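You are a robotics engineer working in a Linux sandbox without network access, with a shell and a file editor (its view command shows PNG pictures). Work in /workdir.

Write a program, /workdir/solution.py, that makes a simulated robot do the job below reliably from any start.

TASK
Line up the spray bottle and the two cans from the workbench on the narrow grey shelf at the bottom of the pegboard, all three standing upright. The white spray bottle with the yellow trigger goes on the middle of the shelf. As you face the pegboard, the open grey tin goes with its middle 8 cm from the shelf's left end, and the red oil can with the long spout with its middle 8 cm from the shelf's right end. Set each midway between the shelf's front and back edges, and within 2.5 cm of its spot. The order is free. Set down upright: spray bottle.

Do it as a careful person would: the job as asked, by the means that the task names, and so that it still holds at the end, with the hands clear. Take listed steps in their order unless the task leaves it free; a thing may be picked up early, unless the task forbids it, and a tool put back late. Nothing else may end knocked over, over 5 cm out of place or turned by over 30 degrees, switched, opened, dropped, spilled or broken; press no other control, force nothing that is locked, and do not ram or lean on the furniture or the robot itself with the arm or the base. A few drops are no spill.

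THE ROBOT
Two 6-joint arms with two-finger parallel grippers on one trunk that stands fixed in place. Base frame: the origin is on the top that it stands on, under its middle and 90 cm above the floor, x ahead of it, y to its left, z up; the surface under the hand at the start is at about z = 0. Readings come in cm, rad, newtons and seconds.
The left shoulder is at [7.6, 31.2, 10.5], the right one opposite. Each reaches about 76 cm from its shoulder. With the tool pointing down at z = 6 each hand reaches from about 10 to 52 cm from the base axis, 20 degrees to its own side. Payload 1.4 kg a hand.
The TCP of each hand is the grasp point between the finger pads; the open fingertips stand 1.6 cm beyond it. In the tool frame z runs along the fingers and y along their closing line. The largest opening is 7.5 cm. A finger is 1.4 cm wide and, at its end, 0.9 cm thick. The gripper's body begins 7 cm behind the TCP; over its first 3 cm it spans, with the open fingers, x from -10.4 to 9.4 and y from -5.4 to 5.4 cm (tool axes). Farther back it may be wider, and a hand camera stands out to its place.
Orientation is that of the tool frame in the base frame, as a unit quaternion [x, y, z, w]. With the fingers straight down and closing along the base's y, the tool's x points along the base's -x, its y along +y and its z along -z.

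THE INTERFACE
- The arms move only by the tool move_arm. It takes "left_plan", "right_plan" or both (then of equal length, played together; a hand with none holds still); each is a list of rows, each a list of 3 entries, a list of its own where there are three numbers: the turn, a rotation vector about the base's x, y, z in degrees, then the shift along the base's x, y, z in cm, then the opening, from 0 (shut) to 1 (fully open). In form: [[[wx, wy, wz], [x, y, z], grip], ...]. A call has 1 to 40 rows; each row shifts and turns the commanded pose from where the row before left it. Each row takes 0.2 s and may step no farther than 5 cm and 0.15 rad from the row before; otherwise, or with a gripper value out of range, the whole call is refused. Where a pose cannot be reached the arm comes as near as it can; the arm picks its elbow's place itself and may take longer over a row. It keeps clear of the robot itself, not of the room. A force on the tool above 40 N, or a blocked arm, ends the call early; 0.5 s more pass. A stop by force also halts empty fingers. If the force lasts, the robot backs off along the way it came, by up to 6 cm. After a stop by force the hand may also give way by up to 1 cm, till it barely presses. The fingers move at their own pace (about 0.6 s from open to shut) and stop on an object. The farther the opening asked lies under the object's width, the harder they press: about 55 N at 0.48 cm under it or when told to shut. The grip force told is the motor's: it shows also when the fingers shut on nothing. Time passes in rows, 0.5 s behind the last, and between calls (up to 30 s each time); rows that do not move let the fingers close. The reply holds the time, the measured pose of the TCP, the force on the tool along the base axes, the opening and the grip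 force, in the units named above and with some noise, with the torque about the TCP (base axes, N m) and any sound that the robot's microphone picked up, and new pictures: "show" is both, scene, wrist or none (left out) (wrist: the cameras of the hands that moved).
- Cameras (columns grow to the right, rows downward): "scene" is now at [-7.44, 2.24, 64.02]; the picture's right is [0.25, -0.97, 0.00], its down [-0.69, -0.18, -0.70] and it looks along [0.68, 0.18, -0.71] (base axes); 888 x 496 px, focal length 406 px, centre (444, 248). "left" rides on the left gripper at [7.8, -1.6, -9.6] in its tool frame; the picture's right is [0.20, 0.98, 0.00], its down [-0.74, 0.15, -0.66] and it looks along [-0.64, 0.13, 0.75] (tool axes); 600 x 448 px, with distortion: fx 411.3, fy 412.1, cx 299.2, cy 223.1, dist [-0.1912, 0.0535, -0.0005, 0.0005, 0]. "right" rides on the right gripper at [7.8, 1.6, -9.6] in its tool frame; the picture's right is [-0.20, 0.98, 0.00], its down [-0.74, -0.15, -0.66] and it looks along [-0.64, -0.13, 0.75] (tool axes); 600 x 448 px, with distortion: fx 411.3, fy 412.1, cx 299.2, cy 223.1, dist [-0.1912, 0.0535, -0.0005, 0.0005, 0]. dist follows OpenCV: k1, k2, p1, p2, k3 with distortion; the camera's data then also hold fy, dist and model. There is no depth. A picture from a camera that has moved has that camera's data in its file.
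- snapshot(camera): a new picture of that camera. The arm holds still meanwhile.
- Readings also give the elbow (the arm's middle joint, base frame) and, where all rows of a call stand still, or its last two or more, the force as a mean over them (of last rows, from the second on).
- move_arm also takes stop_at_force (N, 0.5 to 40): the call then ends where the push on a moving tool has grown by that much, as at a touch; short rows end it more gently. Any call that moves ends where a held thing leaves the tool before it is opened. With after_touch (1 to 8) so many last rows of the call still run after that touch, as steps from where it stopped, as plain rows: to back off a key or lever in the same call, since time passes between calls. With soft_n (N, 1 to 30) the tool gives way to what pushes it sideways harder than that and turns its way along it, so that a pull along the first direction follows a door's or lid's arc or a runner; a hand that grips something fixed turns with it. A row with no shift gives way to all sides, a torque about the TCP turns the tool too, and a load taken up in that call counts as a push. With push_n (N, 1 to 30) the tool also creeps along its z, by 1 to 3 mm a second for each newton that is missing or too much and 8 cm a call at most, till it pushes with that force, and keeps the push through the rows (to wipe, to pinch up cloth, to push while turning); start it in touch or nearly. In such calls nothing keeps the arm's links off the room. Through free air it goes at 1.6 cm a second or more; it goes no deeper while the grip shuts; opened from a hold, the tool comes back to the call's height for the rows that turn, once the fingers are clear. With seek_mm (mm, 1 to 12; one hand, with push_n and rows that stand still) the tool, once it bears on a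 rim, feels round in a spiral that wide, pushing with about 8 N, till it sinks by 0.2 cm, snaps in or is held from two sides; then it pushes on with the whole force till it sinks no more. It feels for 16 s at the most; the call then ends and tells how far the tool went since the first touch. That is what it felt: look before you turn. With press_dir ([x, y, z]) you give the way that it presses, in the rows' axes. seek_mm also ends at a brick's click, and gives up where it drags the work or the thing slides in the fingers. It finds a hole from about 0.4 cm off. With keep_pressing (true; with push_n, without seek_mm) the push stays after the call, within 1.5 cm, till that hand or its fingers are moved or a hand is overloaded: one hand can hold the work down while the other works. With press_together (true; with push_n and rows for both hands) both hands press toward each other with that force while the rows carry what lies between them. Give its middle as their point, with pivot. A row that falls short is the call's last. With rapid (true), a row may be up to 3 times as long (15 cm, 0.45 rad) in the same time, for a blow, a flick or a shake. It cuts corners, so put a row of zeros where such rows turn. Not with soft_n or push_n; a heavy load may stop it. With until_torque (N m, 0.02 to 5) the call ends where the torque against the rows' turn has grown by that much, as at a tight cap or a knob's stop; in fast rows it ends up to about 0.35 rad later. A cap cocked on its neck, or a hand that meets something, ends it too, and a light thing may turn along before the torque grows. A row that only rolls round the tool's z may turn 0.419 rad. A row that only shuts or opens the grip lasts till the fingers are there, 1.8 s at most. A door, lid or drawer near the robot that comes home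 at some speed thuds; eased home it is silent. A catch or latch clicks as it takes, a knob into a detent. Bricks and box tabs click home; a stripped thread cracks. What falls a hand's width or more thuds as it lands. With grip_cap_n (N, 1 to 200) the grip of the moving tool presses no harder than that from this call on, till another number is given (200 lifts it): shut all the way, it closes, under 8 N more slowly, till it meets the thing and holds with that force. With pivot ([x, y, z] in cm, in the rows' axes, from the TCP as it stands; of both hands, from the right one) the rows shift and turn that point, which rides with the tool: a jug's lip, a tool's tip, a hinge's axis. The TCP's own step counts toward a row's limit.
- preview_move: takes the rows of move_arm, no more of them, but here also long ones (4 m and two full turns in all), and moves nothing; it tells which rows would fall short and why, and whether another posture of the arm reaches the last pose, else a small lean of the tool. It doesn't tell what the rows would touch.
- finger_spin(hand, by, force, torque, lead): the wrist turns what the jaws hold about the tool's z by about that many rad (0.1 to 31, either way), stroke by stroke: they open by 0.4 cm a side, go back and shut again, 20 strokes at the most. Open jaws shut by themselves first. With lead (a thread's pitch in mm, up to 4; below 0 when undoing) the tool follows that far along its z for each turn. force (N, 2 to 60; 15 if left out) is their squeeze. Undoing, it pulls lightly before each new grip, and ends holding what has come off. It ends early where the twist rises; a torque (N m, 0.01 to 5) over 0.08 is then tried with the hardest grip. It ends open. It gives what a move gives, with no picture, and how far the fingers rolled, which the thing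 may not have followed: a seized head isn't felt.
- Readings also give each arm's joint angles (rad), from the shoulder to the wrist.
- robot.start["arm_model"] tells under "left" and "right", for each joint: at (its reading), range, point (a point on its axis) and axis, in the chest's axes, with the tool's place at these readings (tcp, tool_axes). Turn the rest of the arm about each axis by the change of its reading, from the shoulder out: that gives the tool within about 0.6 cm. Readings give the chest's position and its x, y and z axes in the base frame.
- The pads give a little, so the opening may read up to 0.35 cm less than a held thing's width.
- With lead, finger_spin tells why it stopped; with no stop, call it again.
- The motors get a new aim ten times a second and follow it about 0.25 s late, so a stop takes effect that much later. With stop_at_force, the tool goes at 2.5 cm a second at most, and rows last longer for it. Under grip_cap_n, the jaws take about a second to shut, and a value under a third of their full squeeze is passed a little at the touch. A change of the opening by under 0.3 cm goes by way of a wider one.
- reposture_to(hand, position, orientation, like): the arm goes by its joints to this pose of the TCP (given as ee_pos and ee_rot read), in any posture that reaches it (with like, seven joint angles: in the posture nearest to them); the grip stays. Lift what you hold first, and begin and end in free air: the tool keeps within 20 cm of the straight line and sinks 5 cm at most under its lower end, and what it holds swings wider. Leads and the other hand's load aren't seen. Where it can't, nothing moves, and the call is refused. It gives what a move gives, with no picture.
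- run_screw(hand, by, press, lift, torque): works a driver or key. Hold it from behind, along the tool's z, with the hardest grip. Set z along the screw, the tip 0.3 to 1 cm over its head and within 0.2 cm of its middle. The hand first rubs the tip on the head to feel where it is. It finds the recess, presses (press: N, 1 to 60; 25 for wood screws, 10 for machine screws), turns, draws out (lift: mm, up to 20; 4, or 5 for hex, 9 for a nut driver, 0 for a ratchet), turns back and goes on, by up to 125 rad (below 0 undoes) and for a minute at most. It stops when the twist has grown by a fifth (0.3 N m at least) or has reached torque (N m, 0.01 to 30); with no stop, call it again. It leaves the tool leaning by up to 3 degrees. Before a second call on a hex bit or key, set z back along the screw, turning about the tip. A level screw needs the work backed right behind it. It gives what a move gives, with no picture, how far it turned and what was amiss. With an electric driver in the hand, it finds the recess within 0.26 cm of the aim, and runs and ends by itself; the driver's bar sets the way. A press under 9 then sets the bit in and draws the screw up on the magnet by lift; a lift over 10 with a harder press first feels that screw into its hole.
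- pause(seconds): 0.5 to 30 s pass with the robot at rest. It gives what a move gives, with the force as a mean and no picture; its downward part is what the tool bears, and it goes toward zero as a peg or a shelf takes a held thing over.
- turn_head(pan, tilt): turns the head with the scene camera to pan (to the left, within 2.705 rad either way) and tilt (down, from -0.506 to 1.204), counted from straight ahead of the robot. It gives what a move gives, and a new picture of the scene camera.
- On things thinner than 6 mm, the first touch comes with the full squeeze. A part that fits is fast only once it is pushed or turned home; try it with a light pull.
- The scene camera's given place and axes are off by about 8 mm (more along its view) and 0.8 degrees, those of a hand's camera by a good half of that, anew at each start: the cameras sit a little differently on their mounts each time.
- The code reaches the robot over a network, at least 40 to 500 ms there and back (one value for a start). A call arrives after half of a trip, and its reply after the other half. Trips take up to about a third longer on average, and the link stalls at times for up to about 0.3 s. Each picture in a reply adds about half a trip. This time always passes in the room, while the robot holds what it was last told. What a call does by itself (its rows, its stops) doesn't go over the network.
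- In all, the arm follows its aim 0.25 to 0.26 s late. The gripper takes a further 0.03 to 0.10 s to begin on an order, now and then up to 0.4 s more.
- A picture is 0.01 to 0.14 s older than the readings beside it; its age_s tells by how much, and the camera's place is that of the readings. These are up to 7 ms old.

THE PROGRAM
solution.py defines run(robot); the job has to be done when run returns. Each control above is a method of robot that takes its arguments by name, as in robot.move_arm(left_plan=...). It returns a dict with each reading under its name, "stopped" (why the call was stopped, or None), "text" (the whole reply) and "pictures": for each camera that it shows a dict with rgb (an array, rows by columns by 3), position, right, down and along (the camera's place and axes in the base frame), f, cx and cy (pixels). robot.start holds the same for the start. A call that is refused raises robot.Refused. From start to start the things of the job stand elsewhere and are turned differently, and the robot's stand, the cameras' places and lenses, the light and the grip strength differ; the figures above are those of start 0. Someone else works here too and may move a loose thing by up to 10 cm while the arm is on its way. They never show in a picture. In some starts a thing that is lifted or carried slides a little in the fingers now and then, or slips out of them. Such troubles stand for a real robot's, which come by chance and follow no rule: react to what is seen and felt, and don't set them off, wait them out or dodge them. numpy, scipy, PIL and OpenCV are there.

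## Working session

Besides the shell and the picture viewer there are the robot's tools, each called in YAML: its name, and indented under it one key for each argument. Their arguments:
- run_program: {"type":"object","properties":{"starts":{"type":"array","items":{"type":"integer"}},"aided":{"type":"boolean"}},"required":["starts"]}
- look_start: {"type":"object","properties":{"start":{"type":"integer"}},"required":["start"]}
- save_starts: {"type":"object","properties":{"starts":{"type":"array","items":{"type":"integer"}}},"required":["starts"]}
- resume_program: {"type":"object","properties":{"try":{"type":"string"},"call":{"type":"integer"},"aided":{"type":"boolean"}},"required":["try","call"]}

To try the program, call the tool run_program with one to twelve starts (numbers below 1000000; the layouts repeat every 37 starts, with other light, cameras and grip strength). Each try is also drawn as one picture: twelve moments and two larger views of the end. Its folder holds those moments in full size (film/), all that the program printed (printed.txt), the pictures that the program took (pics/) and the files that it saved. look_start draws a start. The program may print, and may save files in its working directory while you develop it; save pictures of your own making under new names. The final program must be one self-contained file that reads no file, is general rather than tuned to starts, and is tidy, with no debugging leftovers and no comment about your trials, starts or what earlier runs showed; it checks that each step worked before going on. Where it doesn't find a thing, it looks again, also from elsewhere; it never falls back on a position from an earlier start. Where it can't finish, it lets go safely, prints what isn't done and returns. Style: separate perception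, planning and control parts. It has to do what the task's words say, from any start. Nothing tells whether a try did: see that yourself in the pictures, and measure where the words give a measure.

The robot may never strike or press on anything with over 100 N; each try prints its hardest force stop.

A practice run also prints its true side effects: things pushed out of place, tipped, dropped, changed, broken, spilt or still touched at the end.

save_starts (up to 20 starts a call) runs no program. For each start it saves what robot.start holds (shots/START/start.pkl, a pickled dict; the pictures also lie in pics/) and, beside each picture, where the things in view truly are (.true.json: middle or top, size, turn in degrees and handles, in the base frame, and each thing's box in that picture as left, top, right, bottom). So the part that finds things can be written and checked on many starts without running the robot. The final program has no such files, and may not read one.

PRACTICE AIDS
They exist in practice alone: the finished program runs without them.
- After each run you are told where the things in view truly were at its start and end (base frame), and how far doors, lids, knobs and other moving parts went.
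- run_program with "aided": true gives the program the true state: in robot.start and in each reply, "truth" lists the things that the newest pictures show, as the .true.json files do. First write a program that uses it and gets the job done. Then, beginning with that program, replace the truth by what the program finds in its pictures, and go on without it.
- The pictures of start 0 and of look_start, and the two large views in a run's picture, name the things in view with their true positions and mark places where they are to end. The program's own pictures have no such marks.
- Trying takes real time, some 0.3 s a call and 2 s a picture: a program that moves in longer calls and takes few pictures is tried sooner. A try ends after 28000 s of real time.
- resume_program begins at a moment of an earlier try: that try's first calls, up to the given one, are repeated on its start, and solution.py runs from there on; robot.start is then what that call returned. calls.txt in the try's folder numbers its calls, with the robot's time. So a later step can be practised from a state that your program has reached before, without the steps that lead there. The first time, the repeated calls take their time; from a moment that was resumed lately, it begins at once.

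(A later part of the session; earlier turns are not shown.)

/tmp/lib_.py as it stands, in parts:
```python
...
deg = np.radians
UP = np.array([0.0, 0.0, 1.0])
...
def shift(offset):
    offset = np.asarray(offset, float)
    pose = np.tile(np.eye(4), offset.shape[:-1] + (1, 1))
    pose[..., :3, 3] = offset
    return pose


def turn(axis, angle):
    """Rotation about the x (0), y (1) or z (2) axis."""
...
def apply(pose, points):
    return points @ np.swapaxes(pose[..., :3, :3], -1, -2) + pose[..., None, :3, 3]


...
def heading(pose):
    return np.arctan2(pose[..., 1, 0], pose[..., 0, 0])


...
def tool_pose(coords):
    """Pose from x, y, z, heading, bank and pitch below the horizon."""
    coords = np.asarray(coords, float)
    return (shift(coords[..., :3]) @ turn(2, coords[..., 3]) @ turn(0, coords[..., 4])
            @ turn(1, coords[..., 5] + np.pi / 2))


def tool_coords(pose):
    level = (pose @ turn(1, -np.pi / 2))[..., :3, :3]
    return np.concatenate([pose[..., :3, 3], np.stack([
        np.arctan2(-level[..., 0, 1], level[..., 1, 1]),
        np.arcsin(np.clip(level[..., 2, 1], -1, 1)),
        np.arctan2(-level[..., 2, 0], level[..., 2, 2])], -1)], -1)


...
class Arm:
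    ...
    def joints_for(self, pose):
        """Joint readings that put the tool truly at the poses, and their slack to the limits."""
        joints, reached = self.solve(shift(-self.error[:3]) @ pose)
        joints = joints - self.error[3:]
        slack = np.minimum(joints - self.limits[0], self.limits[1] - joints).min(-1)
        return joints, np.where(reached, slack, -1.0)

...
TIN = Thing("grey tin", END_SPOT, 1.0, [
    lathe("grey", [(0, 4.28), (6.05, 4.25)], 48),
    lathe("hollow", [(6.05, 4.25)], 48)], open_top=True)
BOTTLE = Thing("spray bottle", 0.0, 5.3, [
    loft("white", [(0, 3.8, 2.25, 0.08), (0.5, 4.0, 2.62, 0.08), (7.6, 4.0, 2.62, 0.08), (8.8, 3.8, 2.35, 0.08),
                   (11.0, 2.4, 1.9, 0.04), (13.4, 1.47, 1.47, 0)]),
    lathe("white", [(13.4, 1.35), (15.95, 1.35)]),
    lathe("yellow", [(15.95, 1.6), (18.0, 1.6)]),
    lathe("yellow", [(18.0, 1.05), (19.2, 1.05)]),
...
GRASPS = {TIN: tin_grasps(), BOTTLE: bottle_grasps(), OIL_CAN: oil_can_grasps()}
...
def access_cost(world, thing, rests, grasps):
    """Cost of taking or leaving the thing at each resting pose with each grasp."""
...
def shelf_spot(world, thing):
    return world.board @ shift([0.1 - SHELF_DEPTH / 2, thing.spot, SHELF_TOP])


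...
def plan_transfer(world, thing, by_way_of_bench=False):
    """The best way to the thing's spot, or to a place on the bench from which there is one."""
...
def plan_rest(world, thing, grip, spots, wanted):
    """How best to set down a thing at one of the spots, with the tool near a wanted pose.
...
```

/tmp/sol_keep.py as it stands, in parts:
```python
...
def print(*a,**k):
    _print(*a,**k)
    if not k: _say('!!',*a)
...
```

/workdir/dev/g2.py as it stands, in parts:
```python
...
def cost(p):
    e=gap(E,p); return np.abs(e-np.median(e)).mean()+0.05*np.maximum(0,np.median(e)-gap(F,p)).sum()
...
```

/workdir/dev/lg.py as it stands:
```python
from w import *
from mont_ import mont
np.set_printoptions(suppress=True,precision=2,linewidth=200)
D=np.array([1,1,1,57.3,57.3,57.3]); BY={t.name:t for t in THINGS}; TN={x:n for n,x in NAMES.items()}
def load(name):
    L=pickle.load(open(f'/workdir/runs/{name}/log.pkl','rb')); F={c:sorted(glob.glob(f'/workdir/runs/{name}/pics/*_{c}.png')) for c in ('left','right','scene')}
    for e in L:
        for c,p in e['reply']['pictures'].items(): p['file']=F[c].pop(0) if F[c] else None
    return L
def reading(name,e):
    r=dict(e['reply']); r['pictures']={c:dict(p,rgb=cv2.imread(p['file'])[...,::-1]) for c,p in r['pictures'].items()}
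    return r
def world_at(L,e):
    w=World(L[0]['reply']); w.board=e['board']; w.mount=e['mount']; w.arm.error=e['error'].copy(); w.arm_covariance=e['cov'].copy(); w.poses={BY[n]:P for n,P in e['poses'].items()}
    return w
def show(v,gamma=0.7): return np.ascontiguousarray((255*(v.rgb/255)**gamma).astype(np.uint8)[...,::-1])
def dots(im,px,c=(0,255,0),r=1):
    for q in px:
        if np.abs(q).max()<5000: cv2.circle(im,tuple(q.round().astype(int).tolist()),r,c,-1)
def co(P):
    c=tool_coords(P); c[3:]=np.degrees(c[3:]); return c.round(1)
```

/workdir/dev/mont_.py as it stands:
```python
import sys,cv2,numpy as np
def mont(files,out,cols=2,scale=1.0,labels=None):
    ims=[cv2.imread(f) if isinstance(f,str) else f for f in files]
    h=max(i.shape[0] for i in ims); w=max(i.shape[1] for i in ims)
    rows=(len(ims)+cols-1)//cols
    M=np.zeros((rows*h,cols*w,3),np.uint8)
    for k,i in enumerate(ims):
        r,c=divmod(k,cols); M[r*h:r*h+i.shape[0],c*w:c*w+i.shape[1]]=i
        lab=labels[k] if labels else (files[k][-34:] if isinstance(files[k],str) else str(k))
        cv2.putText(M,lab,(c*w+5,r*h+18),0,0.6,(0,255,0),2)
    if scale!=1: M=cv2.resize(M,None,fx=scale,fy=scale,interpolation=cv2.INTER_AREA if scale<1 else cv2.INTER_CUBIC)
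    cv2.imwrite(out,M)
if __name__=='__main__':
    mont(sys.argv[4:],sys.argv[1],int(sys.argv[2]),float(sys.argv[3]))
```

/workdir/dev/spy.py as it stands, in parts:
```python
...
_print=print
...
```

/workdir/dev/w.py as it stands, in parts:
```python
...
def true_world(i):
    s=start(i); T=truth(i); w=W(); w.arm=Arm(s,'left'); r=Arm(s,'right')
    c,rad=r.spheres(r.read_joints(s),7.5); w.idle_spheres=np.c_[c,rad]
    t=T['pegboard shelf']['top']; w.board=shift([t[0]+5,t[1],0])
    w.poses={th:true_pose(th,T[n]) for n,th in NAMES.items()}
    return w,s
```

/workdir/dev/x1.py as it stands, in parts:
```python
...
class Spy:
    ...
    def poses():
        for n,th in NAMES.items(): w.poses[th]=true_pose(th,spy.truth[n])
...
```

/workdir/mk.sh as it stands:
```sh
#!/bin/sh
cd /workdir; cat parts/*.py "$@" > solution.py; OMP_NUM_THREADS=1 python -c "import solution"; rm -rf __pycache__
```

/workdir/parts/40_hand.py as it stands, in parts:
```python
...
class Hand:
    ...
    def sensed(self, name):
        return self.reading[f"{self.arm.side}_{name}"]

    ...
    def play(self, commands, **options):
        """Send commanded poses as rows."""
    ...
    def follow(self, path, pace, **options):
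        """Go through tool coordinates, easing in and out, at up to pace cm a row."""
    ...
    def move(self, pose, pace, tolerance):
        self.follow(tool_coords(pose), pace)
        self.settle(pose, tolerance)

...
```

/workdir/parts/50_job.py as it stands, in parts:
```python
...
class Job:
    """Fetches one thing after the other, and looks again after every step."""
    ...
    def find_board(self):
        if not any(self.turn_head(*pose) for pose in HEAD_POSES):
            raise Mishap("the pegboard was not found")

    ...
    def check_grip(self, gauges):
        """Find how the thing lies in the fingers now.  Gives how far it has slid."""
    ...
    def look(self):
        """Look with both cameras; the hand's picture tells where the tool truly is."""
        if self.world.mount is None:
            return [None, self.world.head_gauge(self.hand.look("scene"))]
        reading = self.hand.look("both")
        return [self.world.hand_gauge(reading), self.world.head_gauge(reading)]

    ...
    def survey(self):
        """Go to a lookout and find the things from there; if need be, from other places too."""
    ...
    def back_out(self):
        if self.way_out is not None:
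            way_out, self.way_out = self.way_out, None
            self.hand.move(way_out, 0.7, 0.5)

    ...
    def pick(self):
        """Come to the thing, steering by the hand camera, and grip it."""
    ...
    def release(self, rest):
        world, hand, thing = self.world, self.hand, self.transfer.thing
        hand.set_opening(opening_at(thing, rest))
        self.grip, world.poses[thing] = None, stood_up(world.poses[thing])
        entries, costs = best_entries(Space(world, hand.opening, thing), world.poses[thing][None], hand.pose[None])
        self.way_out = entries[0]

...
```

```bash
cd /workdir/dev; export OMP_NUM_THREADS=1; cat > tin.py <<'E'
from lg import *
for d in sorted(sum((glob.glob('/workdir/runs/%s_start*'%p) for p in sys.argv[1:]),[])):
    name=d.split('/')[-1]; L=load(name); seq=[]
    for e in L[1:]+[dict(grip=None)]:
        if e['grip'] is not None and e['thing']==TIN.name:
            if not seq: c=co(e['grasp']); head='%s p%.0f z%.1f F%.0f'%(name,c[5],c[2],e['reply']['left_grasp_force'])
            if 'left' in e['reply']['pictures']: seq.append('%.2f/%d'%(e['reply']['left_grip_width'],e['truth']['nut tin']['tilt']))
            elif not seq: seq.append('')
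        elif seq: print(head,*seq[:10]); seq=[]
E
python tin.py 007 010 013; cat > q5.py <<'E'
from w import *
np.set_printoptions(suppress=True,precision=1,linewidth=200)
w,s=true_world(0)
G=GRASPS[TIN]; C=tool_coords(G.pose); print(sorted({(round(np.degrees(c[5])),round(c[2],1),round(x,1)) for c,x in zip(C,G.width)}))
for bx in (53,58):
  for by in (22,32,42):
    w.board=shift([bx,by,0]); w.poses={BOTTLE:shelf_spot(w,BOTTLE)}; rest=shelf_spot(w,TIN); line=''
    for p in (27,30,33,36,39,42,45,50):
        cand=np.array([[*apply(turn(2,c),np.array([1.,4*sd,4.8]))[0],c,0,deg(p)] for c in deg(np.arange(-60,90,5)) for sd in (-1,1)])
        T=rest@tool_pose(cand); sl=w.arm.joints_for(shift([0,0,3.6])@T)[1]; sl2=w.arm.joints_for(shift([0,0,2.1])@T)[1]; cost=access_cost(w,TIN,rest[None],tool_pose(cand))[0]
        line+=' | %d: %.2f %.2f c%3.0f'%(p,sl.max(),sl2.max(),cost.min())
    print(bx,by,line)
E
python q5.py
```

```text
007_start13 p30 z5.3 F54  0.98/0 0.70/8 0.70/8 0.70/9 0.70/12 0.70/12 0.70/12 0.70/13 0.70/12
007_start5 p36 z4.8 F59  0.87/1 0.46/2 0.46/1 0.46/2 0.46/0 0.45/0 0.45/0 0.45/0 0.45/2
010_start0 p30 z5.3 F56  0.76/2 0.61/5 0.61/4 0.61/2 0.61/0 0.61/1 0.61/1 0.61/1 0.61/0
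010_start10 p36 z4.8 F50  0.82/1 0.82/1 0.82/0 0.82/0 0.82/1 0.59/8 0.59/7 0.59/4 0.59/5
010_start14 p30 z5.3 F58  0.96/0 0.71/4 0.01/90
010_start16 p33 z4.8 F51  0.90/1 0.90/0 0.90/0 0.90/0 0.90/0 0.90/0 0.90/1 0.90/1 0.86/1
010_start22 p36 z4.8 F53  1.02/0 0.79/5 0.79/5 0.79/4 0.79/5 0.80/4 0.80/3 0.80/2 0.80/3
010_start3 p30 z5.3 F57  0.85/1 0.85/1
010_start7 p27 z5.3 F55  0.92/0 0.92/0 0.59/10 0.58/10 0.58/10 0.58/10 0.58/12 0.58/12 0.58/12
013_start12 p27 z5.4 F58  0.91/0 0.90/1 0.81/1 0.80/2 0.80/1 0.80/1 0.80/3 0.80/3 0.80/3
013_start14 p30 z4.8 F58  1.30/2 0.77/10 0.41/23 0.43/23 0.43/1 0.38/1 0.41/0
013_start14 p30 z4.8 F58  1.07/1 0.75/9 0.74/10 0.60/16 0.54/21 0.54/21 0.54/21 0.00/0
013_start14 p30 z4.8 F58  1.27/0 0.29/3 0.29/3 0.29/2 0.23/2 0.23/2 0.23/2 0.23/2 0.23/2
013_start28 p36 z4.8 F53  0.93/0 0.83/2 0.83/2 0.73/5 0.72/6 0.72/5 0.72/2 0.72/2 0.72/3
013_start3 p27 z5.4 F57  1.02/2 0.84/4 0.83/3 0.83/3 0.83/2 0.83/2 0.83/0 0.83/0 0.83/1
013_start34 p27 z5.4 F52  0.89/0 0.89/1 0.88/1 0.88/1 0.88/1 0.88/1 0.88/1 0.88/1 0.88/2
013_start6 p33 z4.8 F53  0.86/2 0.86/2 0.86/2 0.86/1 0.85/1 0.85/1 0.85/0 0.85/1 0.85/0
[(27, np.float64(5.4), np.float64(0.9)), (30, np.float64(4.8), np.float64(0.9)), (30, np.float64(4.8), np.float64(1.0)), (30, np.float64(5.4), np.float64(0.6)), (30, np.float64(5.4), np.float64(0.7)), (33, np.float64(4.8), np.float64(0.9)), (33, np.float64(5.4), np.float64(0.5)), (33, np.float64(5.4), np.float64(0.6)), (36, np.float64(4.4), np.float64(0.9)), (36, np.float64(4.4), np.float64(1.0)), (36, np.float64(4.8), np.float64(0.7)), (36, np.float64(4.8), np.float64(0.8)), (36, np.float64(5.4), np.float64(0.4)), (36, np.float64(5.4), np.float64(0.5)), (39, np.float64(4.4), np.float64(0.9)), (39, np.float64(4.8), np.float64(0.6)), (39, np.float64(4.8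), np.float64(0.7)), (39, np.float64(5.4), np.float64(0.4)), (39, np.float64(5.4), np.float64(0.5)), (42, np.float64(4.4), np.float64(0.7)), (42, np.float64(4.4), np.float64(0.8)), (42, np.float64(4.8), np.float64(0.5)), (42, np.float64(4.8), np.float64(0.6)), (42, np.float64(5.4), np.float64(0.3)), (42, np.float64(5.4), np.float64(0.4)), (45, np.float64(4.4), np.float64(0.6)), (45, np.float64(4.4), np.float64(0.7)), (45, np.float64(4.8), np.float64(0.4)), (45, np.float64(4.8), np.float64(0.5)), (45, np.float64(5.4), np.float64(0.3)), (60, np.float64(4.4), np.float64(0.3)), (60, np.float64(4.8), np.float64(0.3)), (60, np.float64(5.4), np.float64(0.2))]
53 22  | 27: 0.80 0.87 c 97 | 30: 0.70 0.77 c 10 | 33: 0.60 0.67 c  5 | 36: 0.49 0.57 c  8 | 39: 0.37 0.46 c 13 | 42: 0.23 0.35 c 21 | 45: -1.00 0.21 cinf | 50: -1.00 -1.00 cinf
53 32  | 27: 0.80 0.87 c 99 | 30: 0.69 0.76 c 11 | 33: 0.57 0.65 c  6 | 36: 0.44 0.54 c  8 | 39: 0.28 0.41 cinf | 42: -1.00 0.25 cinf | 45: -1.00 -1.00 cinf | 50: -1.00 -1.00 cinf
53 42  | 27: 0.74 0.82 c116 | 30: 0.60 0.70 c 26 | 33: 0.41 0.56 cinf | 36: -1.00 -1.00 cinf | 39: -1.00 -1.00 cinf | 42: -1.00 -1.00 cinf | 45: -1.00 -1.00 cinf | 50: -1.00 -1.00 cinf
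58 22  | 27: 0.78 0.85 c 97 | 30: 0.66 0.74 c 10 | 33: 0.53 0.63 c  5 | 36: 0.37 0.50 c  8 | 39: -1.00 0.34 cinf | 42: -1.00 -1.00 cinf | 45: -1.00 -1.00 cinf | 50: -1.00 -1.00 cinf
58 32  | 27: 0.74 0.82 c105 | 30: 0.60 0.70 c 14 | 33: 0.42 0.56 c 17 | 36: -1.00 0.37 cinf | 39: -1.00 -1.00 cinf | 42: -1.00 -1.00 cinf | 45: -1.00 -1.00 cinf | 50: -1.00 -1.00 cinf
58 42  | 27: -1.00 0.67 cinf | 30: -1.00 -1.00 cinf | 33: -1.00 -1.00 cinf | 36: -1.00 -1.00 cinf | 39: -1.00 -1.00 cinf | 42: -1.00 -1.00 cinf | 45: -1.00 -1.00 cinf | 50: -1.00 -1.00 cinf
```

```bash
cd /workdir/dev; cat > e3.py <<'E'

# ---- experiment: tin grasps
CONFIGS=[(30,1.2,200),(30,1.2,15),(30,0.7,200),(30,0.7,15),(30,1.2,30),(30,.3,200),(36,1.2,200),(36,1.2,15),(36,1.7,200),(36,1.7,15),(30,1.2,8),(24,.5,15)]
def _experiment(self):
    self.find_board(); self.survey(); w,h=self.world,self.hand; t0=plan_transfer(w,TIN)
    c=tool_coords(w.poses[TIN]@t0.grasp); course=c[3]; side=np.sign(apply(turn(2,-course),c[:3]-w.poses[TIN][:3,3])[0][1]); home=w.poses[TIN].copy(); first=True
    for p,depth,cap in CONFIGS:
        pitch=deg(p); ahead=1.55*np.cos(pitch)+.5*np.sin(pitch); behind=(depth+.8/np.cos(pitch))/np.tan(pitch)
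        co=course-heading(w.poses[TIN]); place=apply(turn(2,co),np.array([(behind-ahead)/2,4.0*side,TIN.height-depth]))[0]
        self.transfer=t0._replace(grasp=tool_pose([*place,co,0,pitch]))
        h.play([h.command],grip_cap_n=cap); out=[]
        def note():
            self.check_grip(self.look()); out.append('%.2f/%d'%(h.sensed('grip_width'),_S['truth']['nut tin']['tilt']))
        try:
            self.pick(); note(); P=h.pose; F=h.sensed('grasp_force')
            for d in ([0,-2,8],[-3,-5,4],[0,-2,8],[0,0,0]): h.follow(tool_coords(shift(d)@P),1.5); note()
            rest=plan_rest(w,TIN,self.grip,shift(home[None,:3,3]),P)
            rest=rest if rest is not None else shift(home[:3,3]-w.poses[TIN][:3,3])@w.poses[TIN]
            h.move(shift(.8*UP)@rest@self.grip,.6,.3); h.follow(tool_coords(rest@self.grip),.4); self.check_grip(self.look()); self.release(rest); self.back_out()
        except Mishap as m: out.append(str(m)); F=0; self.survey()
        _print(p,depth,cap,'side',side,'F%.0f'%F,*out)
Job.run=_experiment
E
cd ..; ./mk.sh dev/spy.py dev/e3.py
```

```text
(no output)
```

run_program:
  starts: [13,0]
  aided: true

```text
start 13: the program ran to its end; ended at 716 s after 367 calls; force stops 0; side effects: none; picture: runs/014_start13/film.png
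truly, at the start (base frame, cm): degreaser spray bottle middle [40.9, 28.8, 11.2], turned 0.0 degrees; pegboard shelf top [47.7, 42.0, 25.8], turned -90.0 degrees; nut tin middle [22.5, 47.7, 3.0], turned 84.0 degrees; oil can middle [23.5, 18.1, 9.4], turned -170.0 degrees; bench scale middle [42.3, -25.0, 0.9], turned -90.0 degrees; bench scale tare button middle [33.7, -30.5, 1.9], slid to -0.0 (shut 0.0, open 0.2); socket switch middle [53.4, -30.5, 18.7], turned to -7.0 degrees (shut -7.0, open 7.0); second socket switch middle [53.4, -33.5, 18.7], turned to 7.0 degrees (shut -7.0, open 7.0); clogged sanding disc middle [25.0, -9.5, 0.1], turned -60.0 degrees; degreaser spray bottle trigger middle [37.8, 28.8, 18.0], turned to -0.0 degrees (shut 0.0, open 20.0); ink pad lid middle [31.6, -43.9, 0.2], turned to 180.0 degrees (shut 0.0, open 180.0); ink pad middle [31.6, -51.0, 0.7], turned 0.0 degrees; rubber stamp middle [21.8, -48.0, 3.9], turned -90.0 degrees; blue backing pad middle [42.3, -22.0, 55.0], turned 30.0 degrees; measuring jug middle [42.8, -64.0, 7.3], turned -120.0 degrees
truly, at the end (base frame, cm): degreaser spray bottle middle [40.9, 28.8, 11.2], turned 0.0 degrees; pegboard shelf top [47.7, 42.0, 25.8], turned -90.0 degrees; nut tin middle [22.8, 47.8, 3.0], turned 139.0 degrees; oil can middle [23.5, 18.1, 9.4], turned -170.0 degrees; bench scale middle [42.3, -25.0, 0.9], turned -90.0 degrees; bench scale tare button middle [33.7, -30.5, 1.9], slid to -0.0 (shut 0.0, open 0.2); socket switch middle [53.4, -30.5, 18.7], turned to -7.0 degrees (shut -7.0, open 7.0); second socket switch middle [53.4, -33.5, 18.7], turned to 7.0 degrees (shut -7.0, open 7.0); clogged sanding disc middle [25.0, -9.5, 0.1], turned -60.0 degrees; degreaser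 spray bottle trigger middle [37.8, 28.8, 18.0], turned to -0.0 degrees (shut 0.0, open 20.0); ink pad lid middle [31.6, -43.9, 0.2], turned to 180.0 degrees (shut 0.0, open 180.0); blue backing pad middle [42.3, -22.0, 55.0], turned 30.0 degrees
truly, parts that move: bench scale tare button slides from 0 (shut) to 2 (open) mm: -0 at the start, -0 to -0 on the way, -0 at the end; socket switch turns from -7 (shut) to 7 (open) degrees: -7 at the start, -7 to -7 on the way, -7 at the end; second socket switch turns from -7 (shut) to 7 (open) degrees: 7 at the start, 7 to 7 on the way, 7 at the end; degreaser spray bottle trigger turns from 0 (shut) to 20 (open) degrees: -0 at the start, -0 to -0 on the way, -0 at the end; ink pad lid turns from 0 (shut) to 180 (open) degrees: 180 at the start, 180 to 180 on the way, 180 at the end
30 1.2 200 side 1.0 F54 0.96/1 0.96/2 0.95/1 0.95/2 0.95/2
30 1.2 15 side 1.0 F16 1.08/0 1.08/0 1.08/1 1.09/1 1.09/0
30 0.7 200 side 1.0 F54 0.86/0 0.86/1 0.86/1 0.86/1 0.86/1
30 0.7 15 side 1.0 F9 0.88/1 0.88/1 0.88/1 0.88/2 0.88/1
30 1.2 30 side 1.0 F30 1.16/1 1.16/1 1.16/1 1.16/2 1.18/1
30 0.3 200 side 1.0 F54 0.62/1 0.62/2 0.62/2 0.62/2 0.61/2
36 1.2 200 side 1.0 F0 the hand camera does not show the grey tin
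36 1.2 15 side 1.0 F27 0.81/3 0.80/3 0.80/3 0.80/3 0.80/3
36 1.7 200 side 1.0 F54 0.95/1 0.95/1 0.95/1 0.95/2 0.95/1
36 1.7 15 side 1.0 F15 1.19/1 1.19/2 1.19/2 1.19/2 1.16/2
30 1.2 8 side 1.0 F7 0.84/10 0.84/10 0.84/10 0.84/10 0.84/10
24 0.5 15 side 1.0 F10 0.89/7 0.88/7 0.88/7 0.88/8 0.88/8
Not done: the grey tin does not stand on its spot.
Not done: the spray bottle does not stand on its spot.
Not done: the oil can does not stand on its spot.

start 0: the program crashed; ended at 103 s after 50 calls; force stops 0; side effects: tub tipped; tub is still touched; picture: runs/014_start0/film.png
truly, at the start (base frame, cm): degreaser spray bottle middle [33.8, 23.0, 11.2], turned 5.0 degrees; pegboard shelf top [47.7, 27.0, 25.8], turned -90.0 degrees; nut tin middle [46.8, 35.2, 3.0], turned 96.0 degrees; oil can middle [33.8, -3.0, 9.4], turned -1.0 degrees; clogged sanding disc middle [25.0, -24.5, 0.1], turned -60.0 degrees; bench scale middle [42.3, -40.0, 0.9], turned -90.0 degrees; bench scale tare button middle [33.7, -45.5, 1.9], slid to -0.0 (shut 0.0, open 0.2); degreaser spray bottle trigger middle [30.7, 22.7, 18.0], turned to -0.0 degrees (shut 0.0, open 20.0); ink pad lid middle [31.6, -58.9, 0.2], turned to 180.0 degrees (shut 0.0, open 180.0)
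truly, at the end (base frame, cm): degreaser spray bottle middle [33.8, 23.0, 11.2], turned 5.0 degrees; pegboard shelf top [47.7, 27.0, 25.8], turned -90.0 degrees; nut tin middle [28.6, 25.2, 43.0], turned 92.0 degrees; oil can middle [33.8, -3.0, 9.4], turned -1.0 degrees; clogged sanding disc middle [25.0, -24.5, 0.1], turned -60.0 degrees; bench scale middle [42.3, -40.0, 0.9], turned -90.0 degrees; bench scale tare button middle [33.7, -45.5, 1.9], slid to -0.0 (shut 0.0, open 0.2); degreaser spray bottle trigger middle [30.7, 22.7, 18.0], turned to -0.0 degrees (shut 0.0, open 20.0); ink pad lid middle [31.6, -58.9, 0.2], turned to 180.0 degrees (shut 0.0, open 180.0); spanner middle [50.8, 10.6, 57.2], turned 168.0 degrees; masking tape middle [50.2, 58.7, 61.8], turned 79.0 degrees
truly, parts that move: bench scale tare button slides from 0 (shut) to 2 (open) mm: -0 at the start, -0 to -0 on the way, -0 at the end; degreaser spray bottle trigger turns from 0 (shut) to 20 (open) degrees: -0 at the start, -0 to -0 on the way, -0 at the end; ink pad lid turns from 0 (shut) to 180 (open) degrees: 180 at the start, 180 to 180 on the way, 180 at the end
30 1.2 200 side 1.0 F0 0.71/11 0.70/3 0.70/9 a move ended early (the arm fell short)
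Traceback (most recent call last):
  File "solution.py", line 1760, in run
    try: _run(_Spy(robot))
         ~~~~^^^^^^^^^^^^^
  File "solution.py", line 1688, in run
    job.run()
    ~~~~~~~^^
  File "solution.py", line 1771, in _experiment
    co=course-heading(w.poses[TIN]); place=apply(turn(2,co),np.array([(behind-ahead)/2,4.0*side,TIN.height-depth]))[0]
                      ~~~~~~~^^^^^
KeyError: <<run_path>.Thing object at 0x7f917a3c9010>
```

```bash
cd /workdir; ls; cat mk.sh; wc -l parts/*.py; cat parts/10_base.py
```

```text
dev
log.txt
mk.sh
mont.py
parts
pics
runs
shots
solution.py
start0
tab.py
v
#!/bin/sh
cd /workdir; cat parts/*.py "$@" > solution.py; OMP_NUM_THREADS=1 python -c "import solution"; rm -rf __pycache__
  406 parts/10_base.py
  166 parts/20_see.py
  235 parts/22_fit.py
  199 parts/24_world.py
  366 parts/30_plan.py
   90 parts/40_hand.py
  231 parts/50_job.py
 1693 total
"""Line up the tin, the spray bottle and the oil can on the pegboard's shelf.

The file has four parts: models (shapes and kinematics), perception, planning
and control.  Lengths are in cm and angles in rad.  Poses are 4 x 4 matrices in
the base frame.  The pegboard's grid of holes is the common reference of the
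head camera and the hand camera.
"""
import copy
import itertools
from collections import namedtuple

import cv2
import numpy as np
from scipy.ndimage import distance_transform_edt
from scipy.optimize import least_squares
from scipy.sparse import csr_matrix
from scipy.sparse.csgraph import dijkstra
from scipy.spatial import cKDTree
from scipy.spatial.transform import Rotation

deg = np.radians
UP = np.array([0.0, 0.0, 1.0])


# =============================================================================
# Models
# =============================================================================

def shift(offset):
    offset = np.asarray(offset, float)
    pose = np.tile(np.eye(4), offset.shape[:-1] + (1, 1))
    pose[..., :3, 3] = offset
    return pose


def turn(axis, angle):
    """Rotation about the x (0), y (1) or z (2) axis."""
    angle = np.asarray(angle, float)
    pose = np.tile(np.eye(4), angle.shape + (1, 1))
    a, b = (axis + 1) % 3, (axis + 2) % 3
    pose[..., a, a] = pose[..., b, b] = np.cos(angle)
    pose[..., b, a] = np.sin(angle)
    pose[..., a, b] = -pose[..., b, a]
    return pose


def rigid(rotation, position):
    pose = shift(position)
    pose[:3, :3] = rotation.as_matrix()
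    return pose


def inverse(pose):
    back = shift(np.zeros(pose.shape[:-2] + (3,)))
    back[..., :3, :3] = np.swapaxes(pose[..., :3, :3], -1, -2)
    return back @ shift(-pose[..., :3, 3])


def apply(pose, points):
    return points @ np.swapaxes(pose[..., :3, :3], -1, -2) + pose[..., None, :3, 3]


def nudge(pose, step):
    """The pose shifted by step[:3] and turned about its origin by step[3:]."""
    moved = pose.copy()
    moved[:3, :3] = Rotation.from_rotvec(step[3:]).as_matrix() @ pose[:3, :3]
    moved[:3, 3] += step[:3]
    return moved


def difference(pose, reference):
    """The step that nudges the reference onto the pose."""
    spin = Rotation.from_matrix(pose[:3, :3] @ reference[:3, :3].T)
    return np.r_[pose[:3, 3] - reference[:3, 3], spin.as_rotvec()]


def distance(pose, other):
    return np.linalg.norm(pose[..., :3, 3] - other[..., :3, 3], axis=-1)


def heading(pose):
    return np.arctan2(pose[..., 1, 0], pose[..., 0, 0])


def lean(pose):
    return np.arccos(np.clip(pose[..., 2, 2], -1, 1))


def wrap(angle):
    return (angle + np.pi) % (2 * np.pi) - np.pi


def unit(vectors):
    return vectors / np.maximum(np.linalg.norm(vectors, axis=-1, keepdims=True), 1e-9)


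def tool_pose(coords):
    """Pose from x, y, z, heading, bank and pitch below the horizon."""
    coords = np.asarray(coords, float)
    return (shift(coords[..., :3]) @ turn(2, coords[..., 3]) @ turn(0, coords[..., 4])
            @ turn(1, coords[..., 5] + np.pi / 2))


def tool_coords(pose):
    level = (pose @ turn(1, -np.pi / 2))[..., :3, :3]
    return np.concatenate([pose[..., :3, 3], np.stack([
        np.arctan2(-level[..., 0, 1], level[..., 1, 1]),
        np.arcsin(np.clip(level[..., 2, 1], -1, 1)),
        np.arctan2(-level[..., 2, 0], level[..., 2, 2])], -1)], -1)


# ---- The arm -----------------------------------------------------------------

FULL_OPENING = 7.5
WRIST_STIFFNESS = 1280.0    # N cm per rad

# Spheres (x, y, z, radius) that cover the links, each in its link's frame.
UPPER_ARM = np.array([[0, 0, z, 4.0] for z in (5, 10, 15, 20)]
                     + [[0, y, 26.4, 4.6] for y in (-2, 2)])
FOREARM = np.array([[-6.5, y, 4, 4.0] for y in (-2, 2)]
                   + [[-6, 0, z, 4.0] for z in (8.5, 12.5, 16.5, 20.5, 24.5)])
WRIST = np.array([[0, 0, 3.5, 4.0], [-4.5, 0, 7.2, 3.6], [-7.3, 0, 7.2, 3.6]])
PALM = np.array([[-4.4, 0, z, 3.3] for z in (-10.5, -13.5, -16.6)]
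                + [[x, y, -7.9, 1.7] for x in (-7.7, -5.3, -2.9, -0.6)
                   for y in (-3.5, -1.2, 1.2, 3.5)])
HAND_CAMERA = np.array([[8.0, 1.7, -10.6, 1.8]]
                       + [[x, 0.2 * x, 0.2 * x - 12.3, 0.9] for x in (0.8, 2.5, 4.2, 5.9)])
# A finger's spheres (x, z, radius) lie against the plane of its pad.
FINGER = np.array([
    [0.4, 1.15, 0.5], [0.3, 0.3, 0.6], [-0.7, 0.2, 0.6], [0.2, -0.8, 0.7], [-1.0, -0.9, 0.7],
    [-2.2, -0.8, 0.7], [0.0, -2.2, 0.9], [-1.7, -2.3, 0.9], [-3.5, -2.0, 0.9], [-0.2, -3.7, 1.15],
    [-2.6, -3.8, 1.15], [-5.2, -3.4, 1.15], [-0.3, -5.3, 1.3], [-2.6, -5.3, 1.3],
    [-4.9, -5.3, 1.3], [-7.1, -4.9, 1.3], [-9.1, -5.4, 1.3]])
# Cross-sections of a finger: z, its back and front x, and its thickness.
FINGER_SECTIONS = [(1.55, -0.5, 0.58, 0.27), (0.1, -1.76, 0.75, 0.4), (-1.3, -2.73, 0.83, 0.57),
                   (-5.0, -4.72, 0.96, 1.94), (-6.5, -6.2, 1.17, 1.94)]
FOOT_RADIUS = 5.5
# The robot keeps these points at the hand camera farther from the arm's foot than their size asks for.
GUARDED, GUARD_HEIGHT, GUARD_RADIUS = np.linspace([6.5, -1.4, 0], [11.2, -1.8, -10.3], 5), 6.1, 8.7
HEAD_POST, POST_RADIUS = np.array([[0, 0, 0], [-6.5, 0, 65.0]]), 5.5


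def finger_spheres(opening):
    x, z, radius = FINGER.T
    return np.vstack([np.c_[x, side * (opening / 2 + radius), z, radius] for side in (-1, 1)])


class Arm:
    """Kinematics of one arm.  Its joint angles are zero with the arm straight up."""

    JOINTS = [0, 1, 3, 4, 5, 6]
    STRAIGHT = np.array([0, 0, 0, 0, np.pi / 2, 0])

    def __init__(self, start, side):
        self.side = side
        model = start["arm_model"][side]
        at, axes, points, ranges = (np.array(model[key], float)[self.JOINTS]
                                    for key in ("at", "axis", "point", "range"))
        mirror = np.sign(axes[0, 2])
        self.signs = np.array([mirror, 1, 1, 1, mirror, mirror])
        self.limits = np.sort(self.signs * (ranges.T - self.STRAIGHT), axis=0)
        pose, places = shift(start["chest position"]), []
        for angle, axis, point in zip(self.STRAIGHT - at, unit(axes), points):
            places.append(apply(pose, point)[0])
            pose = pose @ rigid(Rotation.from_rotvec(angle * axis), point) @ shift(-point)
        foot, shoulder, elbow, wrist, cross, roll = places
        self.foot = foot * [1, 1, 0]
        cross = np.r_[roll[:2], cross[2]]
        chain = [self.foot, shoulder, elbow, wrist, cross, apply(pose, np.array(model["tcp"]))[0]]
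        self.links = np.diff(chain, axis=0) * [1, 0, 1]
        self.palm = np.vstack([PALM, HAND_CAMERA * [1, mirror, 1, 1]])
        # The true arm differs from the read one by a shift of its foot and by joint offsets.
        self.error = np.zeros(9)

    def read_joints(self, reading):
        angles = np.array(reading[self.side + "_joint angles"])[self.JOINTS]
        return self.signs * (angles - self.STRAIGHT)

    def read_pose(self, reading):
        return rigid(Rotation.from_quat(reading[self.side + "_ee_rot"]),
                     reading[self.side + "_ee_pos"])

    def frames(self, joints):
        """Frames of upper arm, forearm, wrist and tool."""
        q = np.moveaxis(joints, -1, 0)
        upper = shift(self.foot) @ turn(2, q[0]) @ shift(self.links[0]) @ turn(1, q[1])
        fore = upper @ shift(self.links[1]) @ turn(1, q[2])
        wrist = fore @ shift(self.links[2]) @ turn(1, q[3])
        tool = wrist @ shift(self.links[3]) @ turn(0, q[4]) @ turn(2, q[5]) @ shift(self.links[4])
        return upper, fore, wrist, tool

    def solve(self, pose):
        """Joint angles for tool poses, and whether the arm is long enough."""
        cross = (pose @ shift(-self.links[4]))[..., :3, 3] - self.foot
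        swing = np.arctan2(cross[..., 1], cross[..., 0])
        local = turn(2, -swing) @ pose
        dip = np.arctan2(local[..., 0, 2], local[..., 2, 2]) % (2 * np.pi)
        out = (np.hypot(cross[..., 0], cross[..., 1]) - self.links[0, 0]
               - self.links[3, 2] * np.sin(dip))
        high = cross[..., 2] - self.links[0, 2] - self.links[3, 2] * np.cos(dip)
        upper, fore = np.linalg.norm(self.links[1:3], axis=1)
        cosine = (out ** 2 + high ** 2 - upper ** 2 - fore ** 2) / (2 * upper * fore)
        bend = np.arccos(np.clip(cosine, -1, 1))
        shoulder = (np.arctan2(out, high)
                    - np.arctan2(fore * np.sin(bend), upper + fore * np.cos(bend)))
        elbow = bend - np.arctan2(self.links[2, 0], self.links[2, 2])
        joints = np.stack([swing, shoulder, elbow, dip - shoulder - elbow,
                           -np.arcsin(np.clip(local[..., 1, 2], -1, 1)),
                           np.arctan2(local[..., 1, 0], local[..., 1, 1])], -1)
        return joints, np.abs(cosine) < np.cos(0.25)

    def true_frames(self, joints, error=None):
        error = self.error if error is None else error
        return [shift(error[:3]) @ frame for frame in self.frames(joints + error[3:])]

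    def true_pose(self, read_pose, error=None):
        return self.true_frames(self.solve(read_pose)[0], error)[-1]

    def joints_for(self, pose):
        """Joint readings that put the tool truly at the poses, and their slack to the limits."""
        joints, reached = self.solve(shift(-self.error[:3]) @ pose)
        joints = joints - self.error[3:]
        slack = np.minimum(joints - self.limits[0], self.limits[1] - joints).min(-1)
        return joints, np.where(reached, slack, -1.0)

    def sag(self, joints, weight):
        """How far the soft joints of the wrist give under a weight in the hand."""
        _, _, wrist, tool = self.frames(joints)
        lever, give = tool[..., :3, 3] - wrist[..., :3, 3], np.zeros(joints.shape)
        give[..., 3] = np.cross(lever, wrist[..., :3, 1])[..., 2]
        give[..., 4] = np.cross(lever - self.links[3, 2] * wrist[..., :3, 2], wrist[..., :3, 0])[..., 2]
        return give * weight / WRIST_STIFFNESS

    def hand_spheres(self, opening):
        return np.vstack([self.palm, finger_spheres(opening)])

    def spheres(self, joints, opening):
        """Centres and radii of the spheres that cover the arm; the hand's come last."""
        parts = UPPER_ARM, FOREARM, WRIST, self.hand_spheres(opening)
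        centres = [apply(frame, part[:, :3]) for frame, part in zip(self.true_frames(joints), parts)]
        return np.concatenate(centres, -2), np.concatenate([part[:, 3] for part in parts])

    def pieces(self, reading):
        """The spheres that cover the arm at a reading, in groups with a convex outline."""
        centres, radii = self.spheres(self.read_joints(reading), reading[self.side + "_grip_width"])
        ends = np.cumsum([len(UPPER_ARM), len(FOREARM), len(WRIST), 3, len(PALM) - 3,
                          len(HAND_CAMERA), len(FINGER)])
        foot = self.foot + np.outer([2, self.links[0, 2]], UP), np.full(2, FOOT_RADIUS - 1)
        return list(zip(np.split(centres, ends), np.split(radii, ends))) + [foot]


# ---- The pegboard and what is fixed around it ----------------------------------
# Board frame: on the bench under the middle of the board's face, x into the board.

HOLE_PITCH = 2.54
HOLE_COLUMNS, HOLE_ROWS = 32, 24
FIRST_HOLE = np.array([-15.5 * HOLE_PITCH, 16.28])
SHELF_LENGTH, SHELF_DEPTH, SHELF_TOP, LIP_TOP = 48.0, 9.8, 25.8, 27.2
BENCH_LEFT_END = 13.0

# Boxes as (x from, x to, y from, y to, z from, z to).
SHELF = np.array([[-SHELF_DEPTH, 0, -SHELF_LENGTH / 2, SHELF_LENGTH / 2, 25.0, SHELF_TOP],
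                  [-SHELF_DEPTH, 0.2 - SHELF_DEPTH, -SHELF_LENGTH / 2, SHELF_LENGTH / 2, 25.0, LIP_TOP]])
SUPPORTS = np.vstack([SHELF, [[0, 100, -40, 40, 15, 77],                # board
                              [1, 100, -200, 200, 0, 200]]])            # wall
FITTINGS = np.array([[-8.5, 0, 11.1, 11.7, 44.5, 47.1],                 # lower hooks
                     [-8.5, 0, -11.7, -11.1, 44.5, 47.1],
                     [-8.5, 0, 29.5, 34.0, 44.0, 47.1],
                     [-8.5, 0, -34.0, -29.5, 44.0, 47.1],
                     [-10.5, 0, -34.0, 34.0, 64.0, 68.0],               # upper hooks
                     [-2.6, -1.2, -18.1, -14.9, 48.4, 66.0],            # spanner
                     [-6.0, 0, 26.0, 38.0, 55.0, 68.0],                 # roll of tape
                     [-22.0, 1, -200, -44.0, 50.0, 60.0],               # wall shelf
                     [-19.5, -1.5, -78.5, -55.5, 0, 2.2]])              # bench scale


def on_shelf(pose):
    return pose[..., 2, 3] > SHELF_TOP / 2


def stood_up(pose):
    """The pose made upright on the shelf or the bench."""
    return shift(np.r_[pose[:2, 3], SHELF_TOP * on_shelf(pose)]) @ turn(2, heading(pose))


def box_distance(points, boxes, limit):
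    """Distance of each point from the nearest box, up to a limit; negative inside."""
    points = np.ascontiguousarray(np.moveaxis(points, -1, 0), np.float32)
    flat = points.reshape(3, -1)
    near = ((boxes[:, 0::2] < flat.max(1) + limit) & (boxes[:, 1::2] > flat.min(1) - limit)).all(1)
    nearest = np.full(points.shape[1:], limit, np.float32)
    for box in boxes[near].astype(np.float32):
        x, y, z = (np.maximum(box[2 * k] - points[k], points[k] - box[2 * k + 1]) for k in range(3))
        outside = np.sqrt(np.maximum(x, 0) ** 2 + np.maximum(y, 0) ** 2 + np.maximum(z, 0) ** 2)
        nearest = np.minimum(nearest, outside + np.minimum(np.maximum(np.maximum(x, y), z), 0))
    return nearest


# ---- The things ----------------------------------------------------------------
# A thing's frame lies in the middle of its foot.  It is made of convex parts, and
# a part is a stack of closed rings of points.

Part = namedtuple("Part", "colour rings")


def loft(colour, profile, count=32):
    """Part from rows of z, the half axes of an oval, and how much it bulges toward a rectangle."""
    angles = np.linspace(0, 2 * np.pi, count, endpoint=False)
    return Part(colour, np.array([
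        np.c_[np.c_[a * np.cos(angles), b * np.sin(angles)] * (1 + bulge * np.sin(2 * angles[:, None]) ** 2),
              np.full(count, z)] for z, a, b, bulge in profile]))


def lathe(colour, profile, count=32):
    """Part from rows of z and radius."""
    return loft(colour, [(z, radius, radius, 0) for z, radius in profile], count)


def slab(colour, outline, width):
    """Part from an outline in x and z, and a width in y."""
    x, z = np.array(outline, float).T
    return Part(colour, np.array([np.c_[x, np.full(len(x), y), z] for y in (-width / 2, width / 2)]))


def tube(colour, path):
    """Parts along rows of x, z and radius."""
    path = np.array(path, float)
    along = unit(np.gradient(path[:, :2], axis=0))
    angles = np.linspace(0, 2 * np.pi, 8, endpoint=False)
    rings = np.array([np.c_[x + r * dz * np.cos(angles), r * np.sin(angles), z - r * dx * np.cos(angles)]
                      for (x, z, r), (dx, dz) in zip(path, along)])
    return [Part(colour, rings[k:k + 2]) for k in range(len(path) - 1)]


def finger_parts(opening):
    fingers = np.array([[[(x, side * (opening / 2 + y), z)
                          for x, y in ((back, 0), (front, 0), (front, thickness), (back, thickness))]
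                         for z, back, front, thickness in FINGER_SECTIONS] for side in (-1, 1)])
    return [Part("dark", rings[k:k + 2]) for rings in fingers for k in range(len(rings) - 1)]


def box_corners(box):
    return np.array(list(itertools.product(box[0:2], box[2:4], box[4:6])), float)


def thin_out(points, spacing):
    return points[np.unique(np.round(points / spacing), axis=0, return_index=True)[1]]


def skin(rings, open_top):
    """Points that cover a part's surface closely."""
    def subdivide(rows):
        counts = np.ceil(np.linalg.norm(np.diff(rows, axis=0), axis=-1).max(-1) / 0.2).astype(int)
        return np.concatenate([np.linspace(a, b, n + 1) for a, b, n in zip(rows, rows[1:], counts)])

    middles = np.broadcast_to(rings.mean(1, keepdims=True), rings.shape)
    sheet = subdivide(np.concatenate([middles[:1], rings] + ([] if open_top else [middles[-1:]])))
    sheet = np.swapaxes(sheet, 0, 1)
    return subdivide(np.concatenate([sheet, sheet[:1]])).reshape(-1, 3)


class Thing:
    CELL, REACH = 0.4, 9.0

    def __init__(self, name, spot, weight, parts, open_top=False):
        self.name, self.spot, self.weight, self.parts = name, spot, weight, parts
        self.points = thin_out(np.vstack([skin(part.rings, open_top) for part in parts
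                                          if len(part.rings) > 1]), 0.25)
        self.outline = thin_out(self.points, 1.8)
        self.height = self.points[:, 2].max()
        self.corner = self.points.min(0) - self.REACH
        free = np.ones(self.cells(self.points.max(0) + self.REACH) + 1, bool)
        free[tuple(self.cells(self.points).T)] = False
        self.field = distance_transform_edt(free, self.CELL).astype(np.float32)

    def cells(self, points):
        return np.rint((points - self.corner) / self.CELL).astype(int)

    def gap(self, points):
        """Distance of points, given in the thing's frame, from its surface."""
        cells = np.moveaxis(self.cells(points), -1, 0)
        return self.field.flat[np.ravel_multi_index(cells, self.field.shape, mode="clip")]


END_SPOT = SHELF_LENGTH / 2 - 8.0
TIN = Thing("grey tin", END_SPOT, 1.0, [
    lathe("grey", [(0, 4.28), (6.05, 4.25)], 48),
    lathe("hollow", [(6.05, 4.25)], 48)], open_top=True)
BOTTLE = Thing("spray bottle", 0.0, 5.3, [
    loft("white", [(0, 3.8, 2.25, 0.08), (0.5, 4.0, 2.62, 0.08), (7.6, 4.0, 2.62, 0.08), (8.8, 3.8, 2.35, 0.08),
                   (11.0, 2.4, 1.9, 0.04), (13.4, 1.47, 1.47, 0)]),
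    lathe("white", [(13.4, 1.35), (15.95, 1.35)]),
    lathe("yellow", [(15.95, 1.6), (18.0, 1.6)]),
    lathe("yellow", [(18.0, 1.05), (19.2, 1.05)]),
    slab("white", [(-4.35, 20.35), (-0.9, 19.2), (3.65, 19.2), (3.0, 21.4), (2.3, 21.85), (-4.35, 22.3)], 2.3),
    slab("white", [(1.45, 19.2), (3.25, 18.1), (4.0, 18.3), (3.65, 19.2)], 2.3),
    slab("yellow", [(-5.65, 20.55), (-4.4, 20.55), (-4.4, 22.0), (-5.65, 22.0)], 1.47),
    slab("yellow", [(-4.05, 19.9), (-4.55, 17.6), (-3.95, 17.6), (-3.45, 19.8)], 1.25),
    slab("yellow", [(-4.55, 17.6), (-4.3, 15.5), (-3.85, 15.5), (-3.95, 17.6)], 1.25)])
OIL_CAN = Thing("oil can", -END_SPOT, 0.9, [
    lathe("red", [(0, 3.83), (0.3, 3.88), (1.2, 3.8), (2.2, 3.62), (3.2, 3.3), (4.0, 3.0), (4.7, 2.5),
                  (5.3, 1.98), (6.05, 0.92)]),
    lathe("steel", [(6.05, 1.18), (6.8, 1.18)], 16),
    *tube("steel", [(0, 6.8, 0.27), (0, 11.0, 0.27), (0.15, 13.5, 0.23), (0.85, 15.7, 0.2),
                    (2.1, 17.5, 0.18), (3.9, 18.7, 0.13)])])
THINGS = (TIN, BOTTLE, OIL_CAN)
```

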